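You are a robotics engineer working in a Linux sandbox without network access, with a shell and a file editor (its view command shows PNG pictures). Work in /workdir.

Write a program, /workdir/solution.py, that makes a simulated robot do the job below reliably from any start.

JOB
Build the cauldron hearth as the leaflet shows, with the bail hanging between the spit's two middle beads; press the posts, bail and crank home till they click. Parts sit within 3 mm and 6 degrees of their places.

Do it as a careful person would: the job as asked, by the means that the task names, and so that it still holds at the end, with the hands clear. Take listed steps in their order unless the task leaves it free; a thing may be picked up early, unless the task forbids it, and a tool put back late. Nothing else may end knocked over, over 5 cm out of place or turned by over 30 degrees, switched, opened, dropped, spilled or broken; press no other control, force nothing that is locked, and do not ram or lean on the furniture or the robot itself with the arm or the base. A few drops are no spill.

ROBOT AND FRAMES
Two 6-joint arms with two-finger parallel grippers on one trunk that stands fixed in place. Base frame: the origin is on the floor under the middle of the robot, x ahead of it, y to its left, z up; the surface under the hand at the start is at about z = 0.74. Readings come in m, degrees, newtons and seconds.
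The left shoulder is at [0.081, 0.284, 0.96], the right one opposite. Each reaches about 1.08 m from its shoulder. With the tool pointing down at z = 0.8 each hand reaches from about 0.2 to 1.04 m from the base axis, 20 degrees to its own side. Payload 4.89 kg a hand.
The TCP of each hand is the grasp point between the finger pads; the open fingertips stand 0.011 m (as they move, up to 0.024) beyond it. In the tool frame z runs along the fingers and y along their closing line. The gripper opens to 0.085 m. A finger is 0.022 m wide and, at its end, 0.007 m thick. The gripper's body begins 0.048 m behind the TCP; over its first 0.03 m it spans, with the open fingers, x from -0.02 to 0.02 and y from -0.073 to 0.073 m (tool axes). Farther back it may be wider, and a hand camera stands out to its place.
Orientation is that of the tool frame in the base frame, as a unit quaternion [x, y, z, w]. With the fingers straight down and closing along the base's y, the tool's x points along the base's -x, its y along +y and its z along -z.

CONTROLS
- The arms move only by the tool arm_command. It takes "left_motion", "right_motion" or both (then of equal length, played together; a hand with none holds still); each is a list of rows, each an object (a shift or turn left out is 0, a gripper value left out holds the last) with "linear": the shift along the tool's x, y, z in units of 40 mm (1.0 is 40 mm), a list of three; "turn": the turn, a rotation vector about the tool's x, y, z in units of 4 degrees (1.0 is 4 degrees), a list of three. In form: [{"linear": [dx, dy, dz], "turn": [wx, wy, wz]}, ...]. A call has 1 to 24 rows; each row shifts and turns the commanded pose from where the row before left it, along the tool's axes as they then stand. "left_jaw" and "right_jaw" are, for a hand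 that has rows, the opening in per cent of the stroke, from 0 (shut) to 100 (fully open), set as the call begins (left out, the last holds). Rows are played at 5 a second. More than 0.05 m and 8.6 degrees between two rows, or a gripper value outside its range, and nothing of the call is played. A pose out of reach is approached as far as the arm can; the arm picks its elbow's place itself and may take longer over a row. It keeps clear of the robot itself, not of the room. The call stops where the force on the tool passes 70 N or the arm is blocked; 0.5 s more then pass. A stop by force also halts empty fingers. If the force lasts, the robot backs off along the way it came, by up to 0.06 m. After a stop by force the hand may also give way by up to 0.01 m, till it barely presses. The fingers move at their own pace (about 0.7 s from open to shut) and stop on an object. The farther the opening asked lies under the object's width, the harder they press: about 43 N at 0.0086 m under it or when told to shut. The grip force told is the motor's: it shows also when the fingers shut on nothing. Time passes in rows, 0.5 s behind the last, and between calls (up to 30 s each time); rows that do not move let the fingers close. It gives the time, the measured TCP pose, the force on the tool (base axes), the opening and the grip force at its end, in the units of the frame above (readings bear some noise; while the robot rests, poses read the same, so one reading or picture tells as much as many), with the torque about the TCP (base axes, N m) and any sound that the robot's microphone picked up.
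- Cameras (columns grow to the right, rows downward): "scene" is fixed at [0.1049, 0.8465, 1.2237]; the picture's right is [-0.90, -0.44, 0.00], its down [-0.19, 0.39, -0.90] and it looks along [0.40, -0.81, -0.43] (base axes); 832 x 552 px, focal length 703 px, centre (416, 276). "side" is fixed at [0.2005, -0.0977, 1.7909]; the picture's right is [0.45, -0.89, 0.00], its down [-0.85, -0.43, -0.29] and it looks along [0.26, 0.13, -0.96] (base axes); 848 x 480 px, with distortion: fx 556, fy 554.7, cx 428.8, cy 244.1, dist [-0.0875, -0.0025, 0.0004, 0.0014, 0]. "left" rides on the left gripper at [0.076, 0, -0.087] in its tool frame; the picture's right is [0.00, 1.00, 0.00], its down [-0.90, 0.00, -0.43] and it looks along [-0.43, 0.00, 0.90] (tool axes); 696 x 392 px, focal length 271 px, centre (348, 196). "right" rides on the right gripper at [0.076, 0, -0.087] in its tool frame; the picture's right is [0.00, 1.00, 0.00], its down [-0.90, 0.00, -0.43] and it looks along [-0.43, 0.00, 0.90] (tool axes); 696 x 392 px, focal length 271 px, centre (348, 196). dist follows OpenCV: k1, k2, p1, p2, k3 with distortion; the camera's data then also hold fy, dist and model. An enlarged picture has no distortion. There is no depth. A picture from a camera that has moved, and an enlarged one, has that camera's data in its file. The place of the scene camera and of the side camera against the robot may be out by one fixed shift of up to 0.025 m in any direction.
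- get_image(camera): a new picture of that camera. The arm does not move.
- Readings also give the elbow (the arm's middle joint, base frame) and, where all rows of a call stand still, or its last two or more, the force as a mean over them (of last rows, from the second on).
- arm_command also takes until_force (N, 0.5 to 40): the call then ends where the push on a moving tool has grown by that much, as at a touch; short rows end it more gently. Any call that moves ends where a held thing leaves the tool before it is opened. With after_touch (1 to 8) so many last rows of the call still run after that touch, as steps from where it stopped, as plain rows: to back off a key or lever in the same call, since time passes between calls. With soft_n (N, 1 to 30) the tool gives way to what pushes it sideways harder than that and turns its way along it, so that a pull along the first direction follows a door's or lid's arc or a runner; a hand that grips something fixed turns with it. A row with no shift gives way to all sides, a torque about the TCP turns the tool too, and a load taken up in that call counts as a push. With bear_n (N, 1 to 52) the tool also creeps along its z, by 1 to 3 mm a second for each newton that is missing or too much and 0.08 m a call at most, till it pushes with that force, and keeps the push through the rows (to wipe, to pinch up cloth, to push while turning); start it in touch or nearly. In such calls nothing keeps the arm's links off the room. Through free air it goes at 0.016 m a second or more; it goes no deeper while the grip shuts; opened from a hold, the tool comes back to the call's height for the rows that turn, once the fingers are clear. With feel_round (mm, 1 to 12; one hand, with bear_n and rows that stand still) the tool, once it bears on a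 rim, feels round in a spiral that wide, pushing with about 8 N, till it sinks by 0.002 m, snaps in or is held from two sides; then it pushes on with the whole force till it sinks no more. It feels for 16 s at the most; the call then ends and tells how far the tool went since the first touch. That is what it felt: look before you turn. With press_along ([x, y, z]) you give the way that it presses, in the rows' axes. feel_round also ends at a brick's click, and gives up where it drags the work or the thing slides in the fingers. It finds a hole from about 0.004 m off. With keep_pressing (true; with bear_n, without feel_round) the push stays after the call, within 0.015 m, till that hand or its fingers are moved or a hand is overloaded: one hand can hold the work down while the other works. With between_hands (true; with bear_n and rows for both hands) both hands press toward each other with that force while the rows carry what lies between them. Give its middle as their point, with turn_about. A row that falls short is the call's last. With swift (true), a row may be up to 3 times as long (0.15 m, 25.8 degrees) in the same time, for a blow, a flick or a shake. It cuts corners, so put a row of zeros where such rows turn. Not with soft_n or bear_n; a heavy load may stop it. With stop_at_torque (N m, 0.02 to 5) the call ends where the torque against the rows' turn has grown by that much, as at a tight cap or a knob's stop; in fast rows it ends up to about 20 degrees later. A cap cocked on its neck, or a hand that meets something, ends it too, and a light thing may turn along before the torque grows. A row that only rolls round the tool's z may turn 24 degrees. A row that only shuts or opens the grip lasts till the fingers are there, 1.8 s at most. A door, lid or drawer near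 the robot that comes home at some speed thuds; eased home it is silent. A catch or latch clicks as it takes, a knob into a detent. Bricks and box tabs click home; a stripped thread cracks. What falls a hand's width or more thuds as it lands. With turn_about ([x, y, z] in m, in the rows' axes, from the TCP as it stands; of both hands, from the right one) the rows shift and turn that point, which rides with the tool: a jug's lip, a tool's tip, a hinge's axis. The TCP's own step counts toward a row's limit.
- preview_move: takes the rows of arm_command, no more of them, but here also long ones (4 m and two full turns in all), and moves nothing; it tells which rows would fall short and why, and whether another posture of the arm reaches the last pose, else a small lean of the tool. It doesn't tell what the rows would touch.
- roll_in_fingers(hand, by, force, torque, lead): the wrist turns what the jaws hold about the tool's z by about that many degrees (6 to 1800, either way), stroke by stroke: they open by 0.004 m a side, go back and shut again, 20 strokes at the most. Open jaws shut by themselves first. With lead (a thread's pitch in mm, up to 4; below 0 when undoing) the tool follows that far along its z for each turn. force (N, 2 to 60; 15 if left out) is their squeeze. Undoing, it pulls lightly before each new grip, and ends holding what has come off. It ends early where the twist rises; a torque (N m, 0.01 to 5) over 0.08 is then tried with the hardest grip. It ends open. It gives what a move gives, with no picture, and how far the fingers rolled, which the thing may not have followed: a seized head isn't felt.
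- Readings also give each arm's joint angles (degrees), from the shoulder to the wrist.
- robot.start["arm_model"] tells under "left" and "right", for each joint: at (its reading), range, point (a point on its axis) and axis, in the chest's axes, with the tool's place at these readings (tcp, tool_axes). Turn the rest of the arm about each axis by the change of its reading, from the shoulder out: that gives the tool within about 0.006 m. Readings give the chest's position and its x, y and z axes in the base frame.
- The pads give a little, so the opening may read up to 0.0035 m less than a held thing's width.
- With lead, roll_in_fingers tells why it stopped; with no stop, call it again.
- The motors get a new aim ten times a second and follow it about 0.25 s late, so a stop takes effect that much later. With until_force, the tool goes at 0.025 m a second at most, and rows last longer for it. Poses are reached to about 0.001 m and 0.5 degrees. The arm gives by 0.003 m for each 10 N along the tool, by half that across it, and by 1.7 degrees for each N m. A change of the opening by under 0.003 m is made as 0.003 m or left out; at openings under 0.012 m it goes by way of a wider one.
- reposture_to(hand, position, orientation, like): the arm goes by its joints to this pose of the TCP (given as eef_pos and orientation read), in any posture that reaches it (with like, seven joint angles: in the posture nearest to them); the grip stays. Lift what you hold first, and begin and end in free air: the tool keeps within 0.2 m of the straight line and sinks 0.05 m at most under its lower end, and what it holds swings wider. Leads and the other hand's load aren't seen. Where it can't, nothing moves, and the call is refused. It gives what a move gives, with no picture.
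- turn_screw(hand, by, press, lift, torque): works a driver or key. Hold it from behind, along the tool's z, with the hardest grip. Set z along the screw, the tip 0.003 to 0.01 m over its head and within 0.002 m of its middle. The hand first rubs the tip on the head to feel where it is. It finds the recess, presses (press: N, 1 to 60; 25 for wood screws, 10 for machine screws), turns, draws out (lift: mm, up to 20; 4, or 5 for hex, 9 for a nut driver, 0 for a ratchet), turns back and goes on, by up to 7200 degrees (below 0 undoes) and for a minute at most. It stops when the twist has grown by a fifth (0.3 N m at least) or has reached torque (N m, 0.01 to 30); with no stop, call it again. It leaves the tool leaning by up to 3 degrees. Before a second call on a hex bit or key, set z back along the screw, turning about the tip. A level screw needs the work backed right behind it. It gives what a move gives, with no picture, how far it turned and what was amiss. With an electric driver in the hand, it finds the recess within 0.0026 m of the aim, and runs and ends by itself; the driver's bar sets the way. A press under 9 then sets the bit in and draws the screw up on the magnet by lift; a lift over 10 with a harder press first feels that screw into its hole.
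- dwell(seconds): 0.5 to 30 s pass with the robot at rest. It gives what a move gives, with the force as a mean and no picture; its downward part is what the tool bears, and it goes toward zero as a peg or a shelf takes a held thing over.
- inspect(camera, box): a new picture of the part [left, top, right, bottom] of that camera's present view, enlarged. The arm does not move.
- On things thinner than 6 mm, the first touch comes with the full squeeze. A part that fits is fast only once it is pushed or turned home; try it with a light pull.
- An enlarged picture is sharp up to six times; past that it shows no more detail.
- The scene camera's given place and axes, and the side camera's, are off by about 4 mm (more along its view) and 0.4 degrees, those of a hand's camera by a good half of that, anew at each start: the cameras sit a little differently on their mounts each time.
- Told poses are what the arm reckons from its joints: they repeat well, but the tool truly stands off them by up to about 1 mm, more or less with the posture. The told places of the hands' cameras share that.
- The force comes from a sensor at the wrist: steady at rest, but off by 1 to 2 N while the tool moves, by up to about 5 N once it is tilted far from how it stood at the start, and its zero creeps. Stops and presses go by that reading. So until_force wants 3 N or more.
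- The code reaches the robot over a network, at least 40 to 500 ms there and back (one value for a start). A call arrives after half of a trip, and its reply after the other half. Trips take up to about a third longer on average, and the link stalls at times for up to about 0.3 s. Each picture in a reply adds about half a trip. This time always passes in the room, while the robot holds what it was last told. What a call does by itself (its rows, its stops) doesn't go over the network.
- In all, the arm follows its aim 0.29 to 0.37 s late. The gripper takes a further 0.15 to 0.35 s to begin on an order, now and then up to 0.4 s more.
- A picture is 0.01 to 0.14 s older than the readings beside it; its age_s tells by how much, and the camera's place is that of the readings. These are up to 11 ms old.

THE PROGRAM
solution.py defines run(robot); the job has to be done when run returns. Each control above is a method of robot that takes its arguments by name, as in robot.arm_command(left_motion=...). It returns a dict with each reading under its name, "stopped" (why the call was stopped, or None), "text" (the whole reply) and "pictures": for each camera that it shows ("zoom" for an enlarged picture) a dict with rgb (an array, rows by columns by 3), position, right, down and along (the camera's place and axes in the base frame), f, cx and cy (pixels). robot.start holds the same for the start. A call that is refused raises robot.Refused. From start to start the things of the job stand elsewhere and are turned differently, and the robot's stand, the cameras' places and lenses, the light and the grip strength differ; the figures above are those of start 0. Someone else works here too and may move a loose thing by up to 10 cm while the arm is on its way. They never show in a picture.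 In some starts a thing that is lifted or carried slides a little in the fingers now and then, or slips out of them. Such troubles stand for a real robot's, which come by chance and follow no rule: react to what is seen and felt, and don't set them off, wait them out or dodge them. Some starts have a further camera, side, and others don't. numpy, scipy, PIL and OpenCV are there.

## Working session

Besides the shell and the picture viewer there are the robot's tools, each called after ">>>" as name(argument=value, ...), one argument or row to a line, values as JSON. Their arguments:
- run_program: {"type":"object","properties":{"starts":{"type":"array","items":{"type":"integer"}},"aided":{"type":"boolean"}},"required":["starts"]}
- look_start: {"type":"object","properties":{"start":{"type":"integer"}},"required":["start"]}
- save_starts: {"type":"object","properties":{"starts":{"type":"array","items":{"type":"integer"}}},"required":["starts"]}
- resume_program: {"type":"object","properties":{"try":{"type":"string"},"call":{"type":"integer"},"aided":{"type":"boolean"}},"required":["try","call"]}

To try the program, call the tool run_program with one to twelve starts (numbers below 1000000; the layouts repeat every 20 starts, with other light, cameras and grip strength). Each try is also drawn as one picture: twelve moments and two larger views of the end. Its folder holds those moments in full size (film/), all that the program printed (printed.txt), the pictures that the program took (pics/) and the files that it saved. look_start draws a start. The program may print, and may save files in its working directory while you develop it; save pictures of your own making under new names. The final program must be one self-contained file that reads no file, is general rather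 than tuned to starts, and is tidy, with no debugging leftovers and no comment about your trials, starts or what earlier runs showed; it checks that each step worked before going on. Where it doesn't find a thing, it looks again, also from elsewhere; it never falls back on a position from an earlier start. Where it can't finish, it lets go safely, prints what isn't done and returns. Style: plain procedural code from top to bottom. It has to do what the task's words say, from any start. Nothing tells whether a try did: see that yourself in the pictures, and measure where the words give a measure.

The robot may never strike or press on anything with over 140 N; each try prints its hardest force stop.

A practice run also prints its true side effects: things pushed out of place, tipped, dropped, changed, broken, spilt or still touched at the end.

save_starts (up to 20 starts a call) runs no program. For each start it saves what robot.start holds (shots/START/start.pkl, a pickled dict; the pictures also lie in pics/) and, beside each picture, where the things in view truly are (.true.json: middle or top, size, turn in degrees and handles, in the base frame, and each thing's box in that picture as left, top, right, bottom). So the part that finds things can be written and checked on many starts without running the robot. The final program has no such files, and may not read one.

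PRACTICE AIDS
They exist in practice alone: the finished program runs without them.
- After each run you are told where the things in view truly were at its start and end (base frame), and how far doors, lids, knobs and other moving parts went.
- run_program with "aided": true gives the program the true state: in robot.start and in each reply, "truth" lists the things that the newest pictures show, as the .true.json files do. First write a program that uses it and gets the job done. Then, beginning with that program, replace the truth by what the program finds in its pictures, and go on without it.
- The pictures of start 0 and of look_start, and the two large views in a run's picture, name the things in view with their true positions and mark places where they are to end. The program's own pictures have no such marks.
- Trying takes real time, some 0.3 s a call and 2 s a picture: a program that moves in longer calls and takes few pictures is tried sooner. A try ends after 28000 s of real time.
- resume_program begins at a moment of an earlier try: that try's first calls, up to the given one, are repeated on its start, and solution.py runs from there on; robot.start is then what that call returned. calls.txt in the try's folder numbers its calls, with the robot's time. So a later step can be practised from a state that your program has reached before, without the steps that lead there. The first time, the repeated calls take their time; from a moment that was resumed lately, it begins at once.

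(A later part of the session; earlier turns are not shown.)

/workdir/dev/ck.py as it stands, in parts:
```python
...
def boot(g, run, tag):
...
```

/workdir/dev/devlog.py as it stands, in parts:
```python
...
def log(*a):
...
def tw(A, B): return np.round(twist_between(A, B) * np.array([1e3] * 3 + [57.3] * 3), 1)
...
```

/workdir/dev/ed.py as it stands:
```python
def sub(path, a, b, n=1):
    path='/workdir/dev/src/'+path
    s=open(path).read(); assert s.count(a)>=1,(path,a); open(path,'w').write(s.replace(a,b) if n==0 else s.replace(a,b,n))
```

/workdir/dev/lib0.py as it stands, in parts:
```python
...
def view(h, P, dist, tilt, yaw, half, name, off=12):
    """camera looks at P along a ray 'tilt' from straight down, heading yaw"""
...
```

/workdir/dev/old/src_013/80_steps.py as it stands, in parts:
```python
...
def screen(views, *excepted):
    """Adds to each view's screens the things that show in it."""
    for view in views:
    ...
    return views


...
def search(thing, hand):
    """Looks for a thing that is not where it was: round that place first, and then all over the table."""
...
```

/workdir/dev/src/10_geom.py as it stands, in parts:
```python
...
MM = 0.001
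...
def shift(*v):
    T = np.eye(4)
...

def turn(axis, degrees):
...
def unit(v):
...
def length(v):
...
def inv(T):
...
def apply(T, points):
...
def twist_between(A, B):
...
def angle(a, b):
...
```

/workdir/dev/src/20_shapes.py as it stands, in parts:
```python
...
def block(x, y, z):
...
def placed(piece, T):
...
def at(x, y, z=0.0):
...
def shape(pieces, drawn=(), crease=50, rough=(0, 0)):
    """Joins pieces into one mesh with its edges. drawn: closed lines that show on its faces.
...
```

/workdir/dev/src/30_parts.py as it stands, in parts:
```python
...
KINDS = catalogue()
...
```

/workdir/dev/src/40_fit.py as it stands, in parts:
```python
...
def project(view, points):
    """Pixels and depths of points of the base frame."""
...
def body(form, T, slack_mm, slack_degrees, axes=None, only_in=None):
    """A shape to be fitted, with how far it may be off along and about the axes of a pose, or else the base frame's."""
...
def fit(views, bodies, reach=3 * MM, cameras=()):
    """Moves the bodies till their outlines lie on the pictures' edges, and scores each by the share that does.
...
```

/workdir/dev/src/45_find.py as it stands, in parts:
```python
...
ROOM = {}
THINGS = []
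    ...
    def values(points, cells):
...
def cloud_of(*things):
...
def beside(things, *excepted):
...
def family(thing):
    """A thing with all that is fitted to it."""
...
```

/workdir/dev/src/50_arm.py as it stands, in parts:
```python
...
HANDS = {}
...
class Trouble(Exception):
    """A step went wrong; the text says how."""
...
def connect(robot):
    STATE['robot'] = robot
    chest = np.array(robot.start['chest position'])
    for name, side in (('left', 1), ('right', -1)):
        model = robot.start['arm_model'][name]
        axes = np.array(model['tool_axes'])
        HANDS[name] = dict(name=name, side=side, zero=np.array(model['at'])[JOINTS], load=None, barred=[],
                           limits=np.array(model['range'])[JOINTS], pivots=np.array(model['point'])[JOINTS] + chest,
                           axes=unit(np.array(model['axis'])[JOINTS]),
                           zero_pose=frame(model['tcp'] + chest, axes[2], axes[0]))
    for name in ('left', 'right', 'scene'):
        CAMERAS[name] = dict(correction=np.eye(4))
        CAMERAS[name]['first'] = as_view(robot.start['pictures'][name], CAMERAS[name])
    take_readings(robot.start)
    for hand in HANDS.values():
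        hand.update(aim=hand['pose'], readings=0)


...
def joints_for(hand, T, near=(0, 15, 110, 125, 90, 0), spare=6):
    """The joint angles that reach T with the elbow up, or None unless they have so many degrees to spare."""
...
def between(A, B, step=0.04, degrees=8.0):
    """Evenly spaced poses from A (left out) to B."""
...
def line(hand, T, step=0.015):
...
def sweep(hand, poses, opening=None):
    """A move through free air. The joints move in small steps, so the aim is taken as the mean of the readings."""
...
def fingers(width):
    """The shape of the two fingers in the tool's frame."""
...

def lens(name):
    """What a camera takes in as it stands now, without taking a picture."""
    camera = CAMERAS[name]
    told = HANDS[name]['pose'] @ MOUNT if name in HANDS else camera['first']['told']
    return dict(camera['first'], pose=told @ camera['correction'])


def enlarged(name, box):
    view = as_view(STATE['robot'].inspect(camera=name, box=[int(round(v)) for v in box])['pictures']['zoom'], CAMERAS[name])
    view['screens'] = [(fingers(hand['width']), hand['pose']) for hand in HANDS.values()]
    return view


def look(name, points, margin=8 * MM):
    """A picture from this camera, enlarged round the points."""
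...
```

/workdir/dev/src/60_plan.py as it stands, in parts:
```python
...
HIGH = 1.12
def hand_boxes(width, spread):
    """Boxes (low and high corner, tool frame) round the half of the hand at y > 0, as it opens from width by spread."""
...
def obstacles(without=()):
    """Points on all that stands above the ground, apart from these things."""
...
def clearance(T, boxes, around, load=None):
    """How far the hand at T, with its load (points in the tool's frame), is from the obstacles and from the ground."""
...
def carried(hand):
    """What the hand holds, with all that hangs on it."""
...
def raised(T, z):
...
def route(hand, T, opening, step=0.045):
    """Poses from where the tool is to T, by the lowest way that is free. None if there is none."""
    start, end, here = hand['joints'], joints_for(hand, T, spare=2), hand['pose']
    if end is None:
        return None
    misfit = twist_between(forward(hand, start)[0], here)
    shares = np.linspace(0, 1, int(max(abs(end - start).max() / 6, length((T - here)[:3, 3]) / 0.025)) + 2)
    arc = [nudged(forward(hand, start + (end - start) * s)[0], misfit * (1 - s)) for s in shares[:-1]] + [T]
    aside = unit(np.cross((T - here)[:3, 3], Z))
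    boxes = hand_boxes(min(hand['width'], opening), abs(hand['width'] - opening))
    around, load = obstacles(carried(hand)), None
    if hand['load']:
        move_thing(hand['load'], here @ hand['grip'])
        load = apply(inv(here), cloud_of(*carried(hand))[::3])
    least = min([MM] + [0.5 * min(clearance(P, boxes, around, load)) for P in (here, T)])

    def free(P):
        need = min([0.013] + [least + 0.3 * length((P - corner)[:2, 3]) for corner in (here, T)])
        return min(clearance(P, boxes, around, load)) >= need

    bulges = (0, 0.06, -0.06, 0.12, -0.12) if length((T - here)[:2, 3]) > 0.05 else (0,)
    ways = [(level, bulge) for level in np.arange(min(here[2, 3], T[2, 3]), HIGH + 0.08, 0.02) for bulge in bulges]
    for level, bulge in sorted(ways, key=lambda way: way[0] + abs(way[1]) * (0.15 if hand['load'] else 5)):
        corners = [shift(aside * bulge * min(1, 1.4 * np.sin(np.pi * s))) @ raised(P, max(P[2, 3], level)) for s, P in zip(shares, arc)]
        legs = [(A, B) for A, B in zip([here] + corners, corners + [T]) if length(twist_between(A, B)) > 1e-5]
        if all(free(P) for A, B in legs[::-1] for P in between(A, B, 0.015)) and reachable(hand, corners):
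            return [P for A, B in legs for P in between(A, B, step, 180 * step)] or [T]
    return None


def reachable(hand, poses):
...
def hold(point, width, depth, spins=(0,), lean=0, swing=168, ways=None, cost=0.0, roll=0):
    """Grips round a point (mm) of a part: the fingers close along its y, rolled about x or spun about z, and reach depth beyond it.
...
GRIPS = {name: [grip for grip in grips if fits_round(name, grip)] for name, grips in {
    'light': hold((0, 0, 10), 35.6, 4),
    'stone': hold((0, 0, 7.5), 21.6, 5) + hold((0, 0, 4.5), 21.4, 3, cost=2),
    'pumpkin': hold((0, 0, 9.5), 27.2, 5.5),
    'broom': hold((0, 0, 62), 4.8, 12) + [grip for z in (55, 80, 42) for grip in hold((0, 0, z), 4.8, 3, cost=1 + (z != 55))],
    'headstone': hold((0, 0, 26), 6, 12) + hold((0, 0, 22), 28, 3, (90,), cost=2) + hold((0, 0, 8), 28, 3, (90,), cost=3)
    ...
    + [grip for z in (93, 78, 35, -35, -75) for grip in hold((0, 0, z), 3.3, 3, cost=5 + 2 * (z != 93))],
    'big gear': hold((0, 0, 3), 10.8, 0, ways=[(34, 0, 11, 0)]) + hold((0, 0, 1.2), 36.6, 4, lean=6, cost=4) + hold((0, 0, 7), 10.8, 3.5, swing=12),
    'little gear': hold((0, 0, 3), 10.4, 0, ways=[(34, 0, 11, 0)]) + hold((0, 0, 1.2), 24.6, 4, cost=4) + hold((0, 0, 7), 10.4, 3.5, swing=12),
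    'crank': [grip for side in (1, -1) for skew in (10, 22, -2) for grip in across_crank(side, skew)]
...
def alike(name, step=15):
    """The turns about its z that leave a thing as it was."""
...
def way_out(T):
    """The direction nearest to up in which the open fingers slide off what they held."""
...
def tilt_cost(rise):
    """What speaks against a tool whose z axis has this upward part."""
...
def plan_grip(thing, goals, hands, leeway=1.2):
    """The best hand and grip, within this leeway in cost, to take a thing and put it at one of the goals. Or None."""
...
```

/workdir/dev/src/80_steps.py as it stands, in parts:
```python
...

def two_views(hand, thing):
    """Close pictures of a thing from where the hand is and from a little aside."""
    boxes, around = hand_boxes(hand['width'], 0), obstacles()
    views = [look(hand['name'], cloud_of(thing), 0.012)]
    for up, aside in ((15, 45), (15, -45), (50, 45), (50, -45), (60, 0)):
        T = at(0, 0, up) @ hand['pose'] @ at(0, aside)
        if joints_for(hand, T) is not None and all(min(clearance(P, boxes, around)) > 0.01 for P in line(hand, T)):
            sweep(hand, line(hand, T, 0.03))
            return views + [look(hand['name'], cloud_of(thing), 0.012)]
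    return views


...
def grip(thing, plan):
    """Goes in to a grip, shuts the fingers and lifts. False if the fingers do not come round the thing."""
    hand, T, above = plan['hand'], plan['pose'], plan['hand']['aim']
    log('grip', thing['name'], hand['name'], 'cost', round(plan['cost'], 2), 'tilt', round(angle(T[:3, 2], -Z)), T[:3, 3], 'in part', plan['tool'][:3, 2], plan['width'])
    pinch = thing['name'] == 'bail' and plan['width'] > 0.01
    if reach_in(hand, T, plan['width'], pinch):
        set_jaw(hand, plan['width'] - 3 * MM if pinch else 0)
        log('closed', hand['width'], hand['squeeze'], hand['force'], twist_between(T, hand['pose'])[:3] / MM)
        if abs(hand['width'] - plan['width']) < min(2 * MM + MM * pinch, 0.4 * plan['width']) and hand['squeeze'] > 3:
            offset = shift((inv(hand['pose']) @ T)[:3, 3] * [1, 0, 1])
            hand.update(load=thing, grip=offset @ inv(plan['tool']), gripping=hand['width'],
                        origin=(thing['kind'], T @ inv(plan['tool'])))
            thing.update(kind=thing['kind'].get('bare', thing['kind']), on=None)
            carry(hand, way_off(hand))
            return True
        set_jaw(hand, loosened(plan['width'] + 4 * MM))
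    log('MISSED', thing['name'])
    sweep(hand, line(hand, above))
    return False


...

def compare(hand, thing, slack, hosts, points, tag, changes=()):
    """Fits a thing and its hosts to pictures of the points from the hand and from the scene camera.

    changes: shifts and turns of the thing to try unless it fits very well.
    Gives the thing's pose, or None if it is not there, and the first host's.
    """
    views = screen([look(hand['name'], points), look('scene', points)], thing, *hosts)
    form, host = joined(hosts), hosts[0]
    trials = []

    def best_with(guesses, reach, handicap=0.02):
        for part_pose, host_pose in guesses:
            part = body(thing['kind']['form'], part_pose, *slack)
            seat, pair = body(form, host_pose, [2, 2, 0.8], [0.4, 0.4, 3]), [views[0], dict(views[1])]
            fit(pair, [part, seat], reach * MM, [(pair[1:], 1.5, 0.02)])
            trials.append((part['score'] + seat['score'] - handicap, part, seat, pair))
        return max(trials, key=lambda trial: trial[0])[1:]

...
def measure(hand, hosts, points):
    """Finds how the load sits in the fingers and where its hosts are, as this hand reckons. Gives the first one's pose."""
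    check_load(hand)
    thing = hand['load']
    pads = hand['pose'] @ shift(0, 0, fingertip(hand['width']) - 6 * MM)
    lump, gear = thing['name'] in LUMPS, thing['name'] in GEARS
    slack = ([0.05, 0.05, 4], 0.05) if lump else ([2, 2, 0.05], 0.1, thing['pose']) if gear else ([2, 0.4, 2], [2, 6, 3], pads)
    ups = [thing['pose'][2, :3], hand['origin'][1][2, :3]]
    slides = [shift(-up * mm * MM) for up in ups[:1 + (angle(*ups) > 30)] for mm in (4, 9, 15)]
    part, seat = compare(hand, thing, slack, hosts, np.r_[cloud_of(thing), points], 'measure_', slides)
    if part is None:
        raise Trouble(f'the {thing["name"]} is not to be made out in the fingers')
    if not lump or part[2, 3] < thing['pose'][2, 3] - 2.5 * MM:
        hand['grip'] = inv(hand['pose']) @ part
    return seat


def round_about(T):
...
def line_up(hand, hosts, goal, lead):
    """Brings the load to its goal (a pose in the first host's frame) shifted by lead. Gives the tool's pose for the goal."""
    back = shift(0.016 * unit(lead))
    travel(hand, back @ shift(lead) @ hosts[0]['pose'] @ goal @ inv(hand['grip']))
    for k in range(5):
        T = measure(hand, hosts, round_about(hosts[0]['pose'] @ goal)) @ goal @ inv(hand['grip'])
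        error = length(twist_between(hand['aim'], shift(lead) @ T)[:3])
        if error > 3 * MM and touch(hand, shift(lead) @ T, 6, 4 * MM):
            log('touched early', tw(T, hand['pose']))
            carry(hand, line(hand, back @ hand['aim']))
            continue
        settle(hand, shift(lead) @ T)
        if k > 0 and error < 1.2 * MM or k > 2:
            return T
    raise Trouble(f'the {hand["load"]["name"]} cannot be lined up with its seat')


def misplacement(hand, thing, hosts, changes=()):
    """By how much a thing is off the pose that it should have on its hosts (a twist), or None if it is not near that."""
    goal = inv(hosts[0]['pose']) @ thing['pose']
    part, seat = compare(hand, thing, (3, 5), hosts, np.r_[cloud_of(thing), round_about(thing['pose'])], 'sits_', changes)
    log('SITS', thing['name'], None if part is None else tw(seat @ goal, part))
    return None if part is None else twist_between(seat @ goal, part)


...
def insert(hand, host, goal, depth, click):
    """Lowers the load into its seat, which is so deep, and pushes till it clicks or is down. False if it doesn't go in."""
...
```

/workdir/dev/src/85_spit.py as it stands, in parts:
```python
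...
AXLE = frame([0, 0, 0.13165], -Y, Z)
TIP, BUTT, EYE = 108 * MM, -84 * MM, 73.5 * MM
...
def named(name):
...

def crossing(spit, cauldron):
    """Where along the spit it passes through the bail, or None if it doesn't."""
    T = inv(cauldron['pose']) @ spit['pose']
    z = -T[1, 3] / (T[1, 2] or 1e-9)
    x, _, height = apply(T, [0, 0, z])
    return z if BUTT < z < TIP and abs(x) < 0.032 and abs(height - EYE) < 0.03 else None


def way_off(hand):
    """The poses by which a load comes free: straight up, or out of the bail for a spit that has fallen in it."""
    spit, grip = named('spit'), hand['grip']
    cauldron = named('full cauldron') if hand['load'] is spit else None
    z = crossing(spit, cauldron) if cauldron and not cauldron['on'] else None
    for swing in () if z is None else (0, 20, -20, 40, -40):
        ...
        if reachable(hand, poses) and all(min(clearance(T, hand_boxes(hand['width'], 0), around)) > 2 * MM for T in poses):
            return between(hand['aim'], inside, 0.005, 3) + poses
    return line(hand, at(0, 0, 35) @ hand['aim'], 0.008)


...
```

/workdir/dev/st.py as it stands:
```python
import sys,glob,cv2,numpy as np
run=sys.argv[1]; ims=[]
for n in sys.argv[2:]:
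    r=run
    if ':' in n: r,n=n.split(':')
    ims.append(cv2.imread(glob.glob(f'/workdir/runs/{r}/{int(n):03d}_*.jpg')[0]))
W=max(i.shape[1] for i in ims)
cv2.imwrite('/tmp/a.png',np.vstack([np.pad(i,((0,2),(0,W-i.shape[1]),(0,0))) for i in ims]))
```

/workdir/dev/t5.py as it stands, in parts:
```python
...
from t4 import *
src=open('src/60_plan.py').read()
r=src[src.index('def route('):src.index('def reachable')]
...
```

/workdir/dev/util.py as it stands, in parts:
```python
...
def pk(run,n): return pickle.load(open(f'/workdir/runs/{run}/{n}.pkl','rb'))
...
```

View /tmp/a.png

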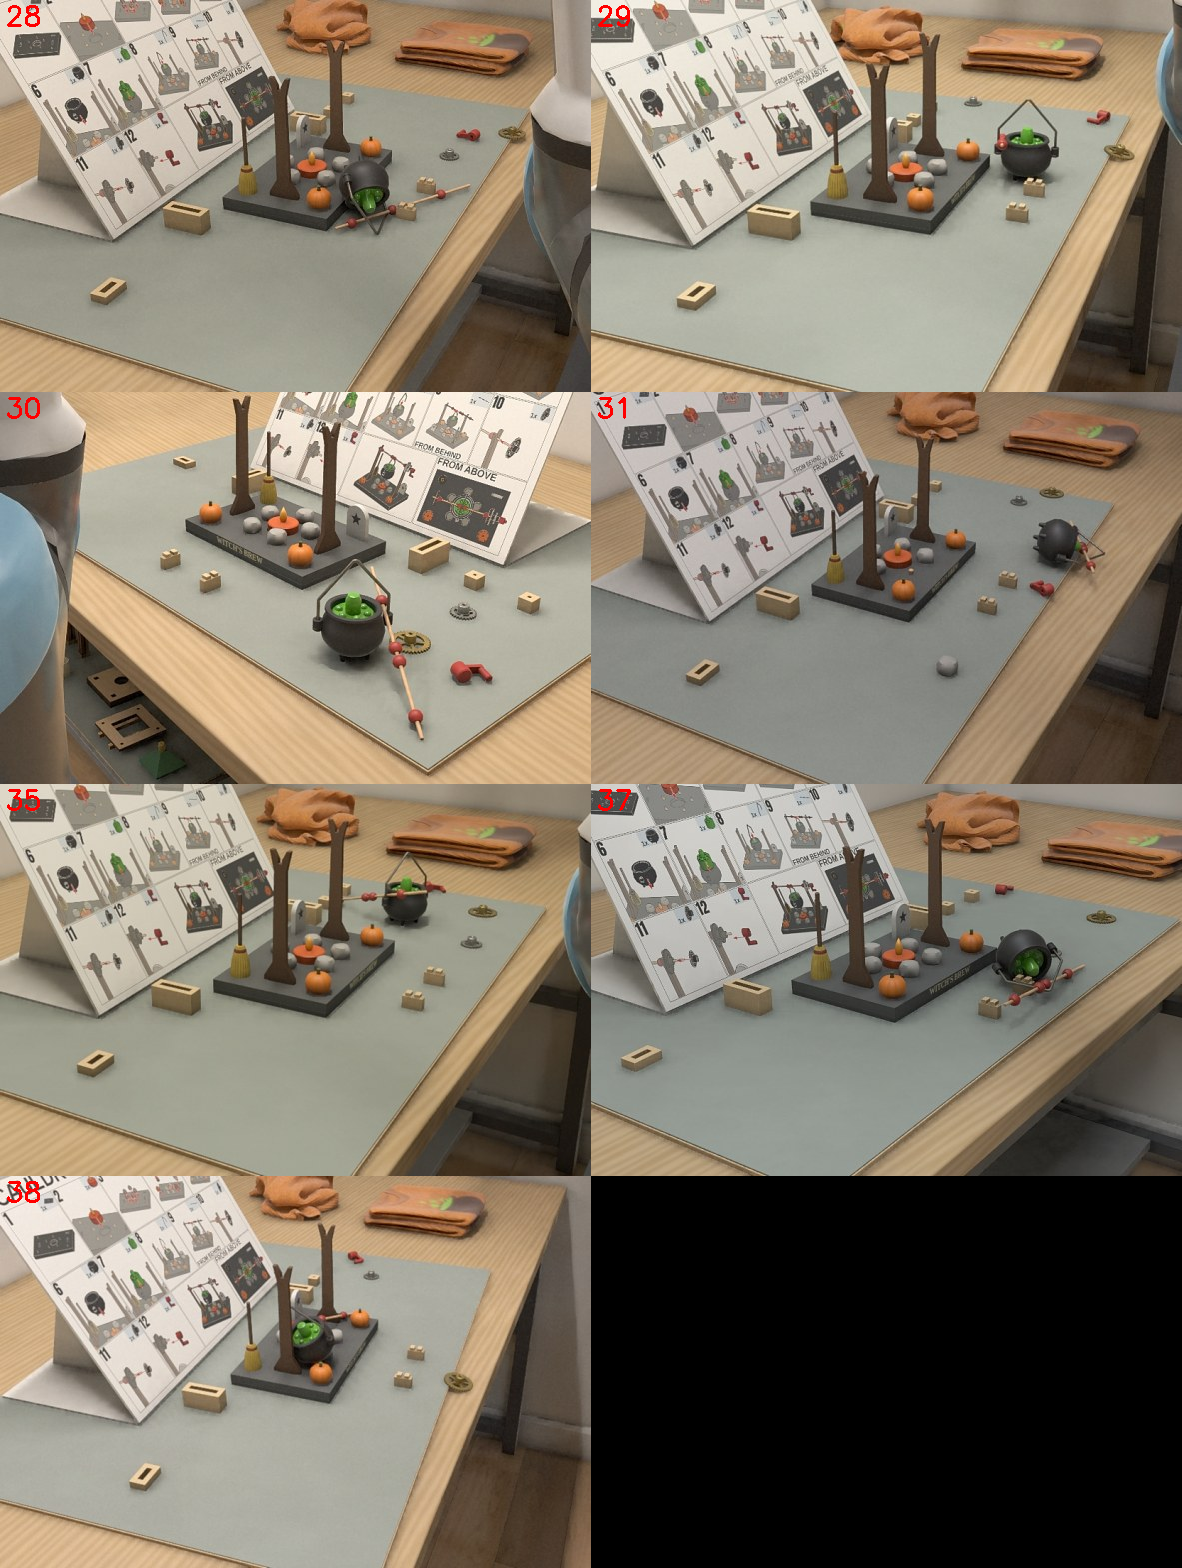

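```bash
cd /workdir; export OMP_NUM_THREADS=1 OPENBLAS_NUM_THREADS=1; cat > dev/t16.py <<'E'
import sys,time; sys.path.insert(0,'/workdir/dev')
from ck import *
r=sys.argv[1]
boot(globals(),r,'s14')
fs=sorted(glob.glob(f'/workdir/runs/{r}/*.pkl')); k=[i for i,f in enumerate(fs) if 'dropped_spit' in f][0]
a,b=[pickle.load(open(f,'rb')) for f in fs[k+1:k+3]]
c=named('cauldron'); THINGS[:]=beside(THINGS,*family(c)[1:]); c.update(name='full cauldron',kind=KINDS['full cauldron'],pose=b['poses'][1])
s=named('spit'); s.update(kind=KINDS['spit']['bare'],pose=a['poses'][0])
T=inv(c['pose'])@s['pose']; z=-T[1,3]/T[1,2]
print(r,'cross',z,apply(T,[0,0,z]),'dir',T[:3,2],crossing(s,c))
for hand in HANDS.values():
    p=plan_grip(s,[ROOM['base']['pose']@AXLE],[hand])
    if not p: continue
    hand.update(load=s,grip=inv(p['tool']),aim=p['pose'],pose=p['pose'],width=0.0033,joints=joints_for(hand,p['pose']))
    print(hand['name'],p['cost'],len(way_off(hand)))
    hand['load']=None
E
for s in 29 30 35; do python3 dev/t16.py 031_start$s; done
cat > /tmp/t.py <<'E'
import sys,time; sys.path.insert(0,'/workdir/dev')
from ck import *
boot(globals(),'031_start34','f17')
t=named('little gear'); print(inv(ROOM['base']['pose'])@t['pose'])
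around=obstacles([t]); 
for hand in HANDS.values():
  n=0
  for g in GRIPS['little gear']:
    for spin in alike('little gear'):
        T=t['pose']@spin@g['tool']
        if tilt_cost(T[2,2])==np.inf: continue
        b=hand_boxes(g['width'],8*MM); room=clearance(T,b,around)
        if min(room)>0.6*MM:
            j=joints_for(hand,T); n+=1
            away=min(min(clearance(shift(0.045*s*way_out(T))@T,b,around)) for s in (.25,.5,1))
            if n%40==1: print(hand['name'],round(angle(T[:3,2],-Z)),np.round(np.array(room)/MM,1),j is not None,round(away/MM,1))
  print(n)
E
python3 /tmp/t.py
```

```text
031_start29 cross -0.025643337009510308 [0.027 0.    0.036] dir [ 0.091 -0.959 -0.269] None
left 9.9674882928062 5
right 8.058024432695225 5
031_start30 cross 0.05123241082429565 [-0.029  0.     0.04 ] dir [-0.056 -0.953  0.296] None
left 3.596730236006012 5
right 1.4176504546777753 5
031_start35 cross 0.03742207750619802 [0.028 0.    0.04 ] dir [-0.079  0.943  0.323] None
left 3.3334621817871564 5
right 2.0422530000700707 5
[[ 0.883 -0.47  -0.001 -0.   ]
 [ 0.47   0.883  0.001 -0.131]
 [ 0.001 -0.001  1.    -0.016]
 [ 0.     0.     0.     1.   ]]
0
0
```

```bash
cd /workdir; cat > /tmp/e.py <<'E'
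import sys; sys.path.insert(0,'/workdir/dev')
from ed import sub
# spit fallen in the bail
sub('85_spit.py','''def crossing(spit, cauldron):
    """Where along the spit it passes through the bail, or None if it doesn't."""
    T = inv(cauldron['pose']) @ spit['pose']
    z = -T[1, 3] / (T[1, 2] or 1e-9)
    x, _, height = apply(T, [0, 0, z])
    return z if BUTT < z < TIP and abs(x) < 0.032 and abs(height - EYE) < 0.03 else None
''','''def crossing(spit, cauldron):
    """Where along the spit it passes through the bail, or None if it doesn't."""
    T = inv(cauldron['pose']) @ spit['pose']
    z = -T[1, 3] / (T[1, 2] or 1e-9)
    x, _, height = apply(T, [0, 0, z])
    return z if BUTT < z < TIP and abs(x) < 0.032 and 0.03 < height < min(0.1, 0.097 - abs(x)) else None
''')
sub('85_spit.py','''            return between(hand['aim'], inside, 0.005, 3) + poses
''','''            height = apply(inv(cauldron['pose']) @ spit['pose'], [0, 0, z])[2]
            over_rim = shift(max(0, 0.053 - height) * cauldron['pose'][:3, 2]) @ hand['aim']
            return line(hand, over_rim, 0.005) + between(over_rim, inside, 0.005, 3) + poses
''')
# gear grips
sub('60_plan.py',"hold((0, 0, 7), 10.8, 3.5, swing=12)","hold((0, 0, 7), 10.8, 3.5, swing=48, cost=2)")
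sub('60_plan.py',"hold((0, 0, 7), 10.4, 3.5, swing=12)","hold((0, 0, 7), 10.4, 3.5, swing=48, cost=2)")
# height margin under a load
sub('60_plan.py','''    bulges = (0, 0.06, -0.06, 0.12, -0.12) if length((T - here)[:2, 3]) > 0.05 else (0,)
    ways = [(level, bulge) for level in np.arange(min(here[2, 3], T[2, 3]), HIGH + 0.08, 0.02) for bulge in bulges]
    for level, bulge in sorted(ways, key=lambda way: way[0] + abs(way[1]) * (0.15 if hand['load'] else 5)):
        corners = [shift(aside * bulge * min(1, 1.4 * np.sin(np.pi * s))) @ raised(P, max(P[2, 3], level)) for s, P in zip(shares, arc)]
        legs = [(A, B) for A, B in zip([here] + corners, corners + [T]) if length(twist_between(A, B)) > 1e-5]
        if all(free(P) for A, B in legs[::-1] for P in between(A, B, 0.015)) and reachable(hand, corners):
            return [P for A, B in legs for P in between(A, B, step, 180 * step)] or [T]
    return None
''','''    def through(corners):
        legs = [(A, B) for A, B in zip([here] + corners, corners + [T]) if length(twist_between(A, B)) > 1e-5]
        if all(free(P) for A, B in legs[::-1] for P in between(A, B, 0.015)) and reachable(hand, corners):
            return [P for A, B in legs for P in between(A, B, step, 180 * step)] or [T]
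        return None

    bulges = (0, 0.06, -0.06, 0.12, -0.12) if length((T - here)[:2, 3]) > 0.05 else (0,)
    ways = [(level, bulge) for level in np.arange(min(here[2, 3], T[2, 3]), HIGH + 0.08, 0.02) for bulge in bulges]
    for level, bulge in sorted(ways, key=lambda way: way[0] + abs(way[1]) * (0.15 if hand['load'] else 5)):
        corners = [shift(aside * bulge * min(1, 1.4 * np.sin(np.pi * s))) @ raised(P, max(P[2, 3], level)) for s, P in zip(shares, arc)]
        poses = through(corners)
        if poses:
            return len(carried(hand)) == 1 and through([shift(hand['sag'] * Z) @ P for P in corners]) or poses
    return None
''')
sub('60_plan.py','''    """Poses from where the tool is to T, by the lowest way that is free. None if there is none."""''',
'''    """Poses from where the tool is to T, by the lowest way that is free. None if there is none.

    A load is carried higher by as much as it may sag in the fingers.
    """''')
sub('80_steps.py','''            hand.update(load=thing, grip=offset @ inv(plan['tool']), gripping=hand['width'],
''','''            hand.update(load=thing, grip=offset @ inv(plan['tool']), gripping=hand['width'], sag=0.03,
''')
sub('80_steps.py','''    if part is None:
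        raise Trouble(f'the {thing["name"]} is not to be made out in the fingers')
''','''    if part is None:
        hand['sag'] = 0.07
        raise Trouble(f'the {thing["name"]} is not to be made out in the fingers')
''')
sub('50_arm.py',"load=None, barred=[],","load=None, sag=0.0, barred=[],")
sub('80_steps.py','''    slides = [shift(-up * mm * MM) for up in ups[:1 + (angle(*ups) > 30)] for mm in (4, 9, 15)]
    part, seat = compare(hand, thing, slack, hosts, np.r_[cloud_of(thing), points], 'measure_', slides)
''','''    changes = [shift(-up * slide) for up in ups[:1 + (angle(*ups) > 30)]
               for slide in MM * np.array([4, 9, 15, 22, 30, 40]) if slide < thing['kind']['radius']]
    pivot = inv(thing['pose']) @ pads
    changes += [pivot @ turn(Y, a) @ inv(pivot) for a in (8, -8, 16, -16) if not lump and not gear]
    points = np.r_[cloud_of(thing), points]
    part, seat = compare([look('scene', points), look(hand['name'], points)], thing, slack, hosts, 'measure_', changes)
''')
sub('80_steps.py','''    back = shift(0.016 * unit(lead))
''','''    back = shift(unit(lead) * [0.016, 0.016, 0.03])
''')
# compare with any number of hand views
sub('80_steps.py','''def compare(hand, thing, slack, hosts, points, tag, changes=()):
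    """Fits a thing and its hosts to pictures of the points from the hand and from the scene camera.
''','''def compare(views, thing, slack, hosts, tag, changes=()):
    """Fits a thing and its hosts to a picture from the scene camera, which comes first, and to those from a hand.
''')
sub('80_steps.py','''    views = screen([look(hand['name'], points), look('scene', points)], thing, *hosts)
''','''    views = screen(views, thing, *hosts)
''')
sub('80_steps.py','''            seat, pair = body(form, host_pose, [2, 2, 0.8], [0.4, 0.4, 3]), [views[0], dict(views[1])]
            fit(pair, [part, seat], reach * MM, [(pair[1:], 1.5, 0.02)])
''','''            seat, pair = body(form, host_pose, [2, 2, 0.8], [0.4, 0.4, 3]), views[1:] + [dict(views[0])]
            fit(pair, [part, seat], reach * MM, [(pair[-1:], 1.5, 0.02)])
''')
sub('80_steps.py','''    goal = inv(hosts[0]['pose']) @ thing['pose']
    part, seat = compare(hand, thing, (3, 5), hosts, np.r_[cloud_of(thing), round_about(thing['pose'])], 'sits_', changes)
    log('SITS', thing['name'], None if part is None else tw(seat @ goal, part))
    return None if part is None else twist_between(seat @ goal, part)
''','''    goal, points = inv(hosts[0]['pose']) @ thing['pose'], np.r_[cloud_of(thing), round_about(thing['pose'])]
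    views = [look('scene', points), look(hand['name'], points)]
    part, seat = compare(views, thing, (3, 5), hosts, 'sits_', changes)
    if (part is None or length((part - seat @ goal)[:3, 3]) > 1.5 * MM) and step_aside(hand):
        part, seat = compare(views + [look(hand['name'], points)], thing, (3, 5), hosts, 'sits_', changes)
    log('SITS', thing['name'], None if part is None else tw(seat @ goal, part))
    return None if part is None else twist_between(seat @ goal, part)
''')
sub('80_steps.py','''def two_views(hand, thing):
    """Close pictures of a thing from where the hand is and from a little aside."""
    boxes, around = hand_boxes(hand['width'], 0), obstacles()
    views = [look(hand['name'], cloud_of(thing), 0.012)]
    for up, aside in ((15, 45), (15, -45), (50, 45), (50, -45), (60, 0)):
        T = at(0, 0, up) @ hand['pose'] @ at(0, aside)
        if joints_for(hand, T) is not None and all(min(clearance(P, boxes, around)) > 0.01 for P in line(hand, T)):
            sweep(hand, line(hand, T, 0.03))
            return views + [look(hand['name'], cloud_of(thing), 0.012)]
    return views
''','''def step_aside(hand):
    """Moves the empty hand a little, for a picture from another side. False if there is no room."""
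    boxes, around = hand_boxes(hand['width'], 0), obstacles()
    for up, aside in ((15, 45), (15, -45), (50, 45), (50, -45), (60, 0)):
        T = at(0, 0, up) @ hand['pose'] @ at(0, aside)
        if joints_for(hand, T) is not None and all(min(clearance(P, boxes, around)) > 0.01 for P in line(hand, T)):
            sweep(hand, line(hand, T, 0.03))
            return True
    return False


def two_views(hand, thing):
    """Close pictures of a thing from where the hand is and from a little aside."""
    views = [look(hand['name'], cloud_of(thing), 0.012)]
    return views + [look(hand['name'], cloud_of(thing), 0.012)] if step_aside(hand) else views
''')
# the gripper's knuckles and palm hide things too
sub('50_arm.py','''    view['screens'] = [(fingers(hand['width']), hand['pose']) for hand in HANDS.values()]
''','''    view['screens'] = [(part(hand['width']), hand['pose']) for hand in HANDS.values() for part in (fingers, knuckles)]
''')
sub('50_arm.py','''def lens(name):''','''def knuckles(width):
    """The rough shape of the links between the fingers and the wrist."""
    boxes = hand_boxes(width, 0)[2:5] / MM
    return shape([placed(block(*box.T), turn(Z, a)) for box in boxes for a in (0, 180)])


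def lens(name):''')
E
python3 /tmp/e.py; export OMP_NUM_THREADS=1 OPENBLAS_NUM_THREADS=1; for s in 29 30 35; do python3 dev/t16.py 031_start$s; done; python3 /tmp/t.py | tail -8
cat > /tmp/t2.py <<'E'
import sys,time; sys.path.insert(0,'/workdir/dev')
from ck import *
boot(globals(),'031_start47','s17')
ims=[]
for r,n in (('031_start47','086_measure_crank'),('031_start47','080_measure_littlegear'),('031_start47','081_sits_spit'),('031_start33','026_measure_headstone')):
    d=pk(r,n); row=[]
    for v in d['views']:
        im=(255*(v['rgb'][...,::-1]/255.)**.6).astype(np.uint8).copy(); ov=im.copy()
        for h in d['hands'].values():
            f=knuckles(h['width']); px,dep=project(v,apply(h['pose'],f['points']))
            for face in f['faces'][(dep[f['faces']]>0.01).all(1)]: cv2.fillConvexPoly(ov,np.round(px[face]).astype(np.int32),(0,255,0))
        im=cv2.addWeighted(im,.75,ov,.25,0); row.append(cv2.resize(im,None,fx=300/im.shape[0],fy=300/im.shape[0]))
    ims.append(np.hstack(row))
cv2.imwrite('/tmp/a.png',np.vstack(ims))
E
python3 /tmp/t2.py
```

```text
031_start29 cross -0.025643337009510308 [0.027 0.    0.036] dir [ 0.091 -0.959 -0.269] -0.025643337009510308
left 9.9674882928062 5
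right 8.058024432695225 5
031_start30 cross 0.05123241082429565 [-0.029  0.     0.04 ] dir [-0.056 -0.953  0.296] 0.05123241082429565
left 3.596730236006012 43
right 1.4176504546777753 43
031_start35 cross 0.03742207750619802 [0.028 0.    0.04 ] dir [-0.079  0.943  0.323] 0.03742207750619802
left 3.3334621817871564 46
right 2.0422530000700707 46
left 36 [6.4 1.2] True 10.4
left 24 [5.5 3.1] True 0.0
left 48 [11.2  4.9] True 13.6
84
right 36 [6.4 1.2] True 10.4
right 24 [5.5 3.1] True 0.0
right 48 [11.2  4.9] True 13.6
84
```

View /tmp/a.png

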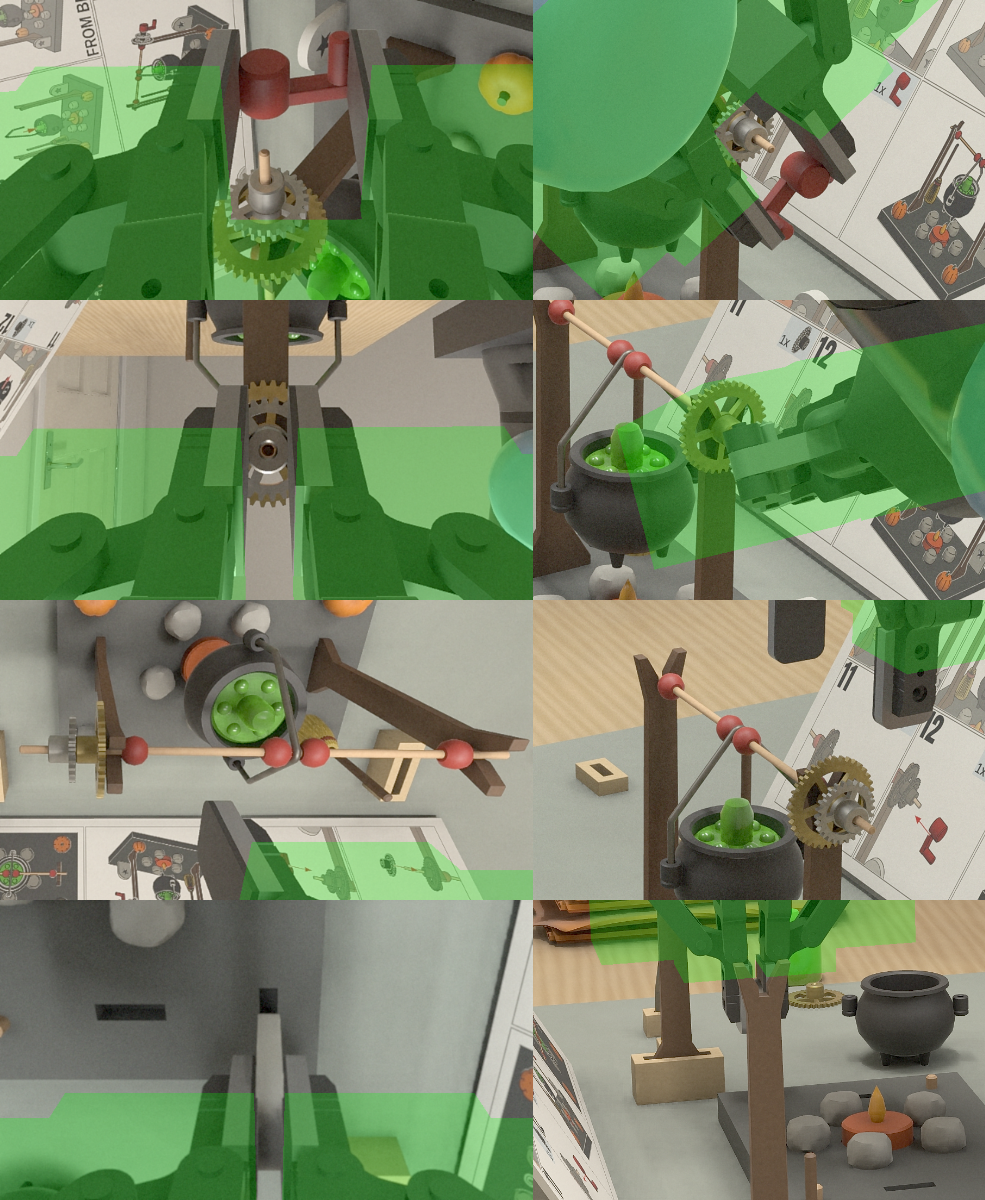

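```bash
cd /workdir; cat > /tmp/e.py <<'E'
import sys; sys.path.insert(0,'/workdir/dev')
from ed import sub
sub('50_arm.py','''    view['screens'] = [(part(hand['width']), hand['pose']) for hand in HANDS.values() for part in (fingers, knuckles)]
''','''    view['screens'] = [(fingers(hand['width']), hand['pose']) for hand in HANDS.values()]
''')
sub('50_arm.py','''def knuckles(width):
    """The rough shape of the links between the fingers and the wrist."""
    boxes = hand_boxes(width, 0)[2:5] / MM
    return shape([placed(block(*box.T), turn(Z, a)) for box in boxes for a in (0, 180)])


''','')
E
python3 /tmp/e.py; cat > /tmp/s.py <<'E'
import glob,re,collections, numpy as np
P=collections.defaultdict(list); H=collections.defaultdict(list)
for f in sorted(glob.glob('/workdir/runs/0[23]*_start*/log.txt')):
    if int(f.split('/')[3][:3])<25 or '031_start31' in f: continue
    for l in open(f):
        m=re.search(r'(measure_|sits_) (.+?) \[(.*?)\] \[(.*?)\] part',l)
        if m:
            P[m[1]+m[2]].append(max(map(float,m[3].split()),default=0)); H[m[1]+m[2]].append(max(map(float,m[4].split()),default=0))
for k in sorted(P): print(k.ljust(22),len(P[k]),'part',np.sort(P[k])[:5],np.median(P[k]).round(2),'host',np.sort(H[k])[:5],np.median(H[k]).round(2))
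E
python3 /tmp/s.py
```

```text
measure_bail           57 part [0.71 0.77 0.79 0.82 0.82] 0.89 host [0.64 0.64 0.64 0.65 0.66] 0.7
measure_big gear       36 part [0.64 0.65 0.65 0.67 0.68] 0.75 host [0.69 0.74 0.74 0.78 0.79] 0.85
measure_broom          66 part [0.41 0.48 0.49 0.49 0.5 ] 0.58 host [0.88 0.89 0.9  0.91 0.91] 0.94
measure_crank          39 part [0.67 0.68 0.68 0.69 0.7 ] 0.79 host [0.4  0.4  0.44 0.55 0.56] 0.61
measure_headstone      61 part [0.86 0.86 0.88 0.89 0.89] 0.94 host [0.88 0.9  0.9  0.9  0.91] 0.95
measure_light          66 part [0.72 0.73 0.74 0.75 0.75] 0.79 host [0.84 0.86 0.88 0.88 0.88] 0.93
measure_little gear    37 part [0.55 0.57 0.57 0.58 0.58] 0.62 host [0.58 0.61 0.63 0.63 0.63] 0.68
measure_plug           60 part [0.77 0.77 0.78 0.78 0.78] 0.82 host [0.57 0.61 0.62 0.62 0.62] 0.68
measure_post           128 part [0.34 0.44 0.7  0.7  0.71] 0.78 host [0.15 0.83 0.83 0.83 0.85] 0.93
measure_pumpkin        128 part [0.64 0.65 0.7  0.71 0.73] 0.85 host [0.81 0.82 0.82 0.82 0.83] 0.92
measure_spit           91 part [0.69 0.85 0.85 0.85 0.86] 0.91 host [0.07 0.1  0.15 0.17 0.62] 0.74
measure_stone          343 part [0.48 0.63 0.66 0.67 0.68] 0.84 host [0.85 0.85 0.85 0.87 0.89] 0.96
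sits_bail              28 part [0.83 0.84 0.85 0.85 0.85] 0.88 host [0.64 0.67 0.67 0.68 0.69] 0.74
sits_big gear          18 part [0.8  0.81 0.81 0.81 0.82] 0.84 host [0.95 0.95 0.95 0.95 0.96] 0.96
sits_broom             31 part [0.62 0.62 0.66 0.67 0.67] 0.7 host [0.93 0.93 0.94 0.94 0.94] 0.95
sits_cauldron          8 part [0.65 0.67 0.68 0.69 0.73] 0.71 host [0.86 0.9  0.91 0.92 0.93] 0.92
sits_crank             49 part [0.68 0.7  0.71 0.71 0.72] 0.76 host [0.85 0.91 0.91 0.91 0.91] 0.94
sits_full cauldron     5 part [0.62 0.64 0.67 0.71 0.77] 0.67 host [0.81 0.88 0.92 0.93 0.94] 0.92
sits_headstone         35 part [0.92 0.93 0.93 0.93 0.94] 0.96 host [0.9  0.91 0.91 0.92 0.93] 0.95
sits_light             32 part [0.66 0.67 0.67 0.67 0.68] 0.7 host [0.91 0.93 0.93 0.94 0.94] 0.96
sits_little gear       13 part [0.67 0.71 0.74 0.76 0.77] 0.78 host [0.94 0.95 0.95 0.95 0.95] 0.96
sits_plug              30 part [0.77 0.78 0.79 0.79 0.79] 0.83 host [0.68 0.69 0.69 0.71 0.71] 0.74
sits_post              67 part [0.74 0.76 0.77 0.78 0.78] 0.86 host [0.83 0.85 0.86 0.86 0.87] 0.93
sits_pumpkin           64 part [0.9  0.91 0.92 0.92 0.93] 0.95 host [0.86 0.88 0.88 0.89 0.89] 0.93
sits_spit              93 part [0.85 0.85 0.85 0.86 0.86] 0.9 host [0.66 0.67 0.67 0.67 0.68] 0.73
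sits_stone             173 part [0.31 0.34 0.36 0.37 0.41] 0.8 host [0.91 0.91 0.91 0.91 0.91] 0.96
```

```bash
cd /workdir; grep -E "sits_ stone \[0\.[1-5]" runs/0[23]*/log.txt | grep -vE "^runs/02[0-4]" | cut -c1-120 | head -14; grep -E "measure_ broom" runs/03*/log.txt | cut -c6-75 | awk 'NR%2' | head -30; for r in 031_start35 031_start28 031_start29; do ls runs/$r/*measure_broom.jpg | head -1; done
```

```text
runs/030_start25/log.txt:[350s c191] sits_ stone [0.26 0.31] [0.84 0.91] part [-1.8  1.4  2.3  3.   2.4 -0.8] host [-0.1
runs/030_start25/log.txt:[350s c193] sits_ stone [0.2  0.43] [0.83 0.91] part [  4.5   7.    3.7 -10.8   3.4   2.3] host
runs/030_start25/log.txt:[350s c195] sits_ stone [0.25 0.41] [0.84 0.91] part [ 3.9  7.4  2.1 -3.3  6.6  0.2] host [ 0. 
runs/030_start25/log.txt:[350s c197] sits_ stone [0.19 0.42] [0.84 0.91] part [  4.7   6.7   3.5 -12.2   1.8   2. ] host
runs/030_start25/log.txt:[534s c281] sits_ stone [0.2  0.36] [0.75 0.91] part [ 4.5 -4.4  4.  14.4  3.9  0.3] host [ 0.1
runs/030_start25/log.txt:[534s c283] sits_ stone [0.17 0.34] [0.72 0.92] part [ 6.2 -3.3  4.2 12.6  4.   0.6] host [-0.1
runs/030_start25/log.txt:[534s c285] sits_ stone [0.2  0.37] [0.73 0.92] part [ 4.5 -4.6  3.9 14.8  3.7  1.3] host [-0. 
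runs/031_start33/log.txt:[430s c221] sits_ stone [0.59 0.83] [0.97 0.96] part [ 0.2 -0.7  0.5  2.4 -1.4  2.1] host [-0.2
030_start17/log.txt:[479s c271] measure_ broom [0.6  0.54] [0.79 0.94]
030_start18/log.txt:[597s c303] measure_ broom [0.41 0.19] [0.81 0.88]
030_start18/log.txt:[715s c363] measure_ broom [0.49 0.65] [0.83 0.93]
030_start19/log.txt:[462s c259] measure_ broom [0.51 0.51] [0.84 0.94]
030_start20/log.txt:[540s c271] measure_ broom [0.46 0.49] [0.76 0.94]
030_start21/log.txt:[548s c267] measure_ broom [0.5  0.52] [0.84 0.92]
030_start22/log.txt:[556s c297] measure_ broom [0.5  0.54] [0.75 0.96]
030_start22/log.txt:[561s c303] measure_ broom [0.51 0.52] [0.76 0.95]
030_start23/log.txt:[540s c289] measure_ broom [0.53 0.58] [0.85 0.95]
030_start24/log.txt:[499s c287] measure_ broom [0.39 0.57] [0.85 0.95]
030_start25/log.txt:[796s c429] measure_ broom [0.6  0.56] [0.77 0.96]
030_start26/log.txt:[601s c326] measure_ broom [0.58 0.59] [0.8  0.95]
030_start27/log.txt:[469s c266] measure_ broom [0.63 0.51] [0.81 0.95]
030_start36/log.txt:[503s c272] measure_ broom [0.48 0.59] [0.78 0.94]
031_start28/log.txt:[648s c306] measure_ broom [0.61 0.47] [0.83 0.95]
031_start29/log.txt:[522s c293] measure_ broom [0.59 0.57] [0.81 0.96]
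031_start30/log.txt:[504s c265] measure_ broom [0.5  0.57] [0.87 0.97]
031_start31/log.txt:[1818s c918] measure_ broom [0.48 0.37] [0.82 0.94
031_start31/log.txt:[1944s c979] measure_ broom [0.5  0.43] [0.79 0.93
031_start32/log.txt:[1002s c509] measure_ broom [0.57 0.52] [0.8  0.94
031_start33/log.txt:[741s c375] measure_ broom [0.59 0.51] [0.74 0.96]
031_start34/log.txt:[476s c264] measure_ broom [0.5  0.45] [0.69 0.94]
031_start35/log.txt:[689s c315] measure_ broom [0.39 0.51] [0.78 0.94]
031_start37/log.txt:[539s c296] measure_ broom [0.58 0.5 ] [0.79 0.94]
031_start38/log.txt:[620s c323] measure_ broom [0.56 0.58] [0.8  0.95]
031_start43/log.txt:[580s c294] measure_ broom [0.65 0.54] [0.84 0.95]
031_start47/log.txt:[523s c267] measure_ broom [0.51 0.58] [0.81 0.96]
runs/031_start35/032_measure_broom.jpg
runs/031_start28/032_measure_broom.jpg
runs/031_start29/031_measure_broom.jpg
```

```bash
cd /workdir; python3 dev/st.py 031_start35 32 031_start28:32 031_start29:31
```

```text
(no output)
```

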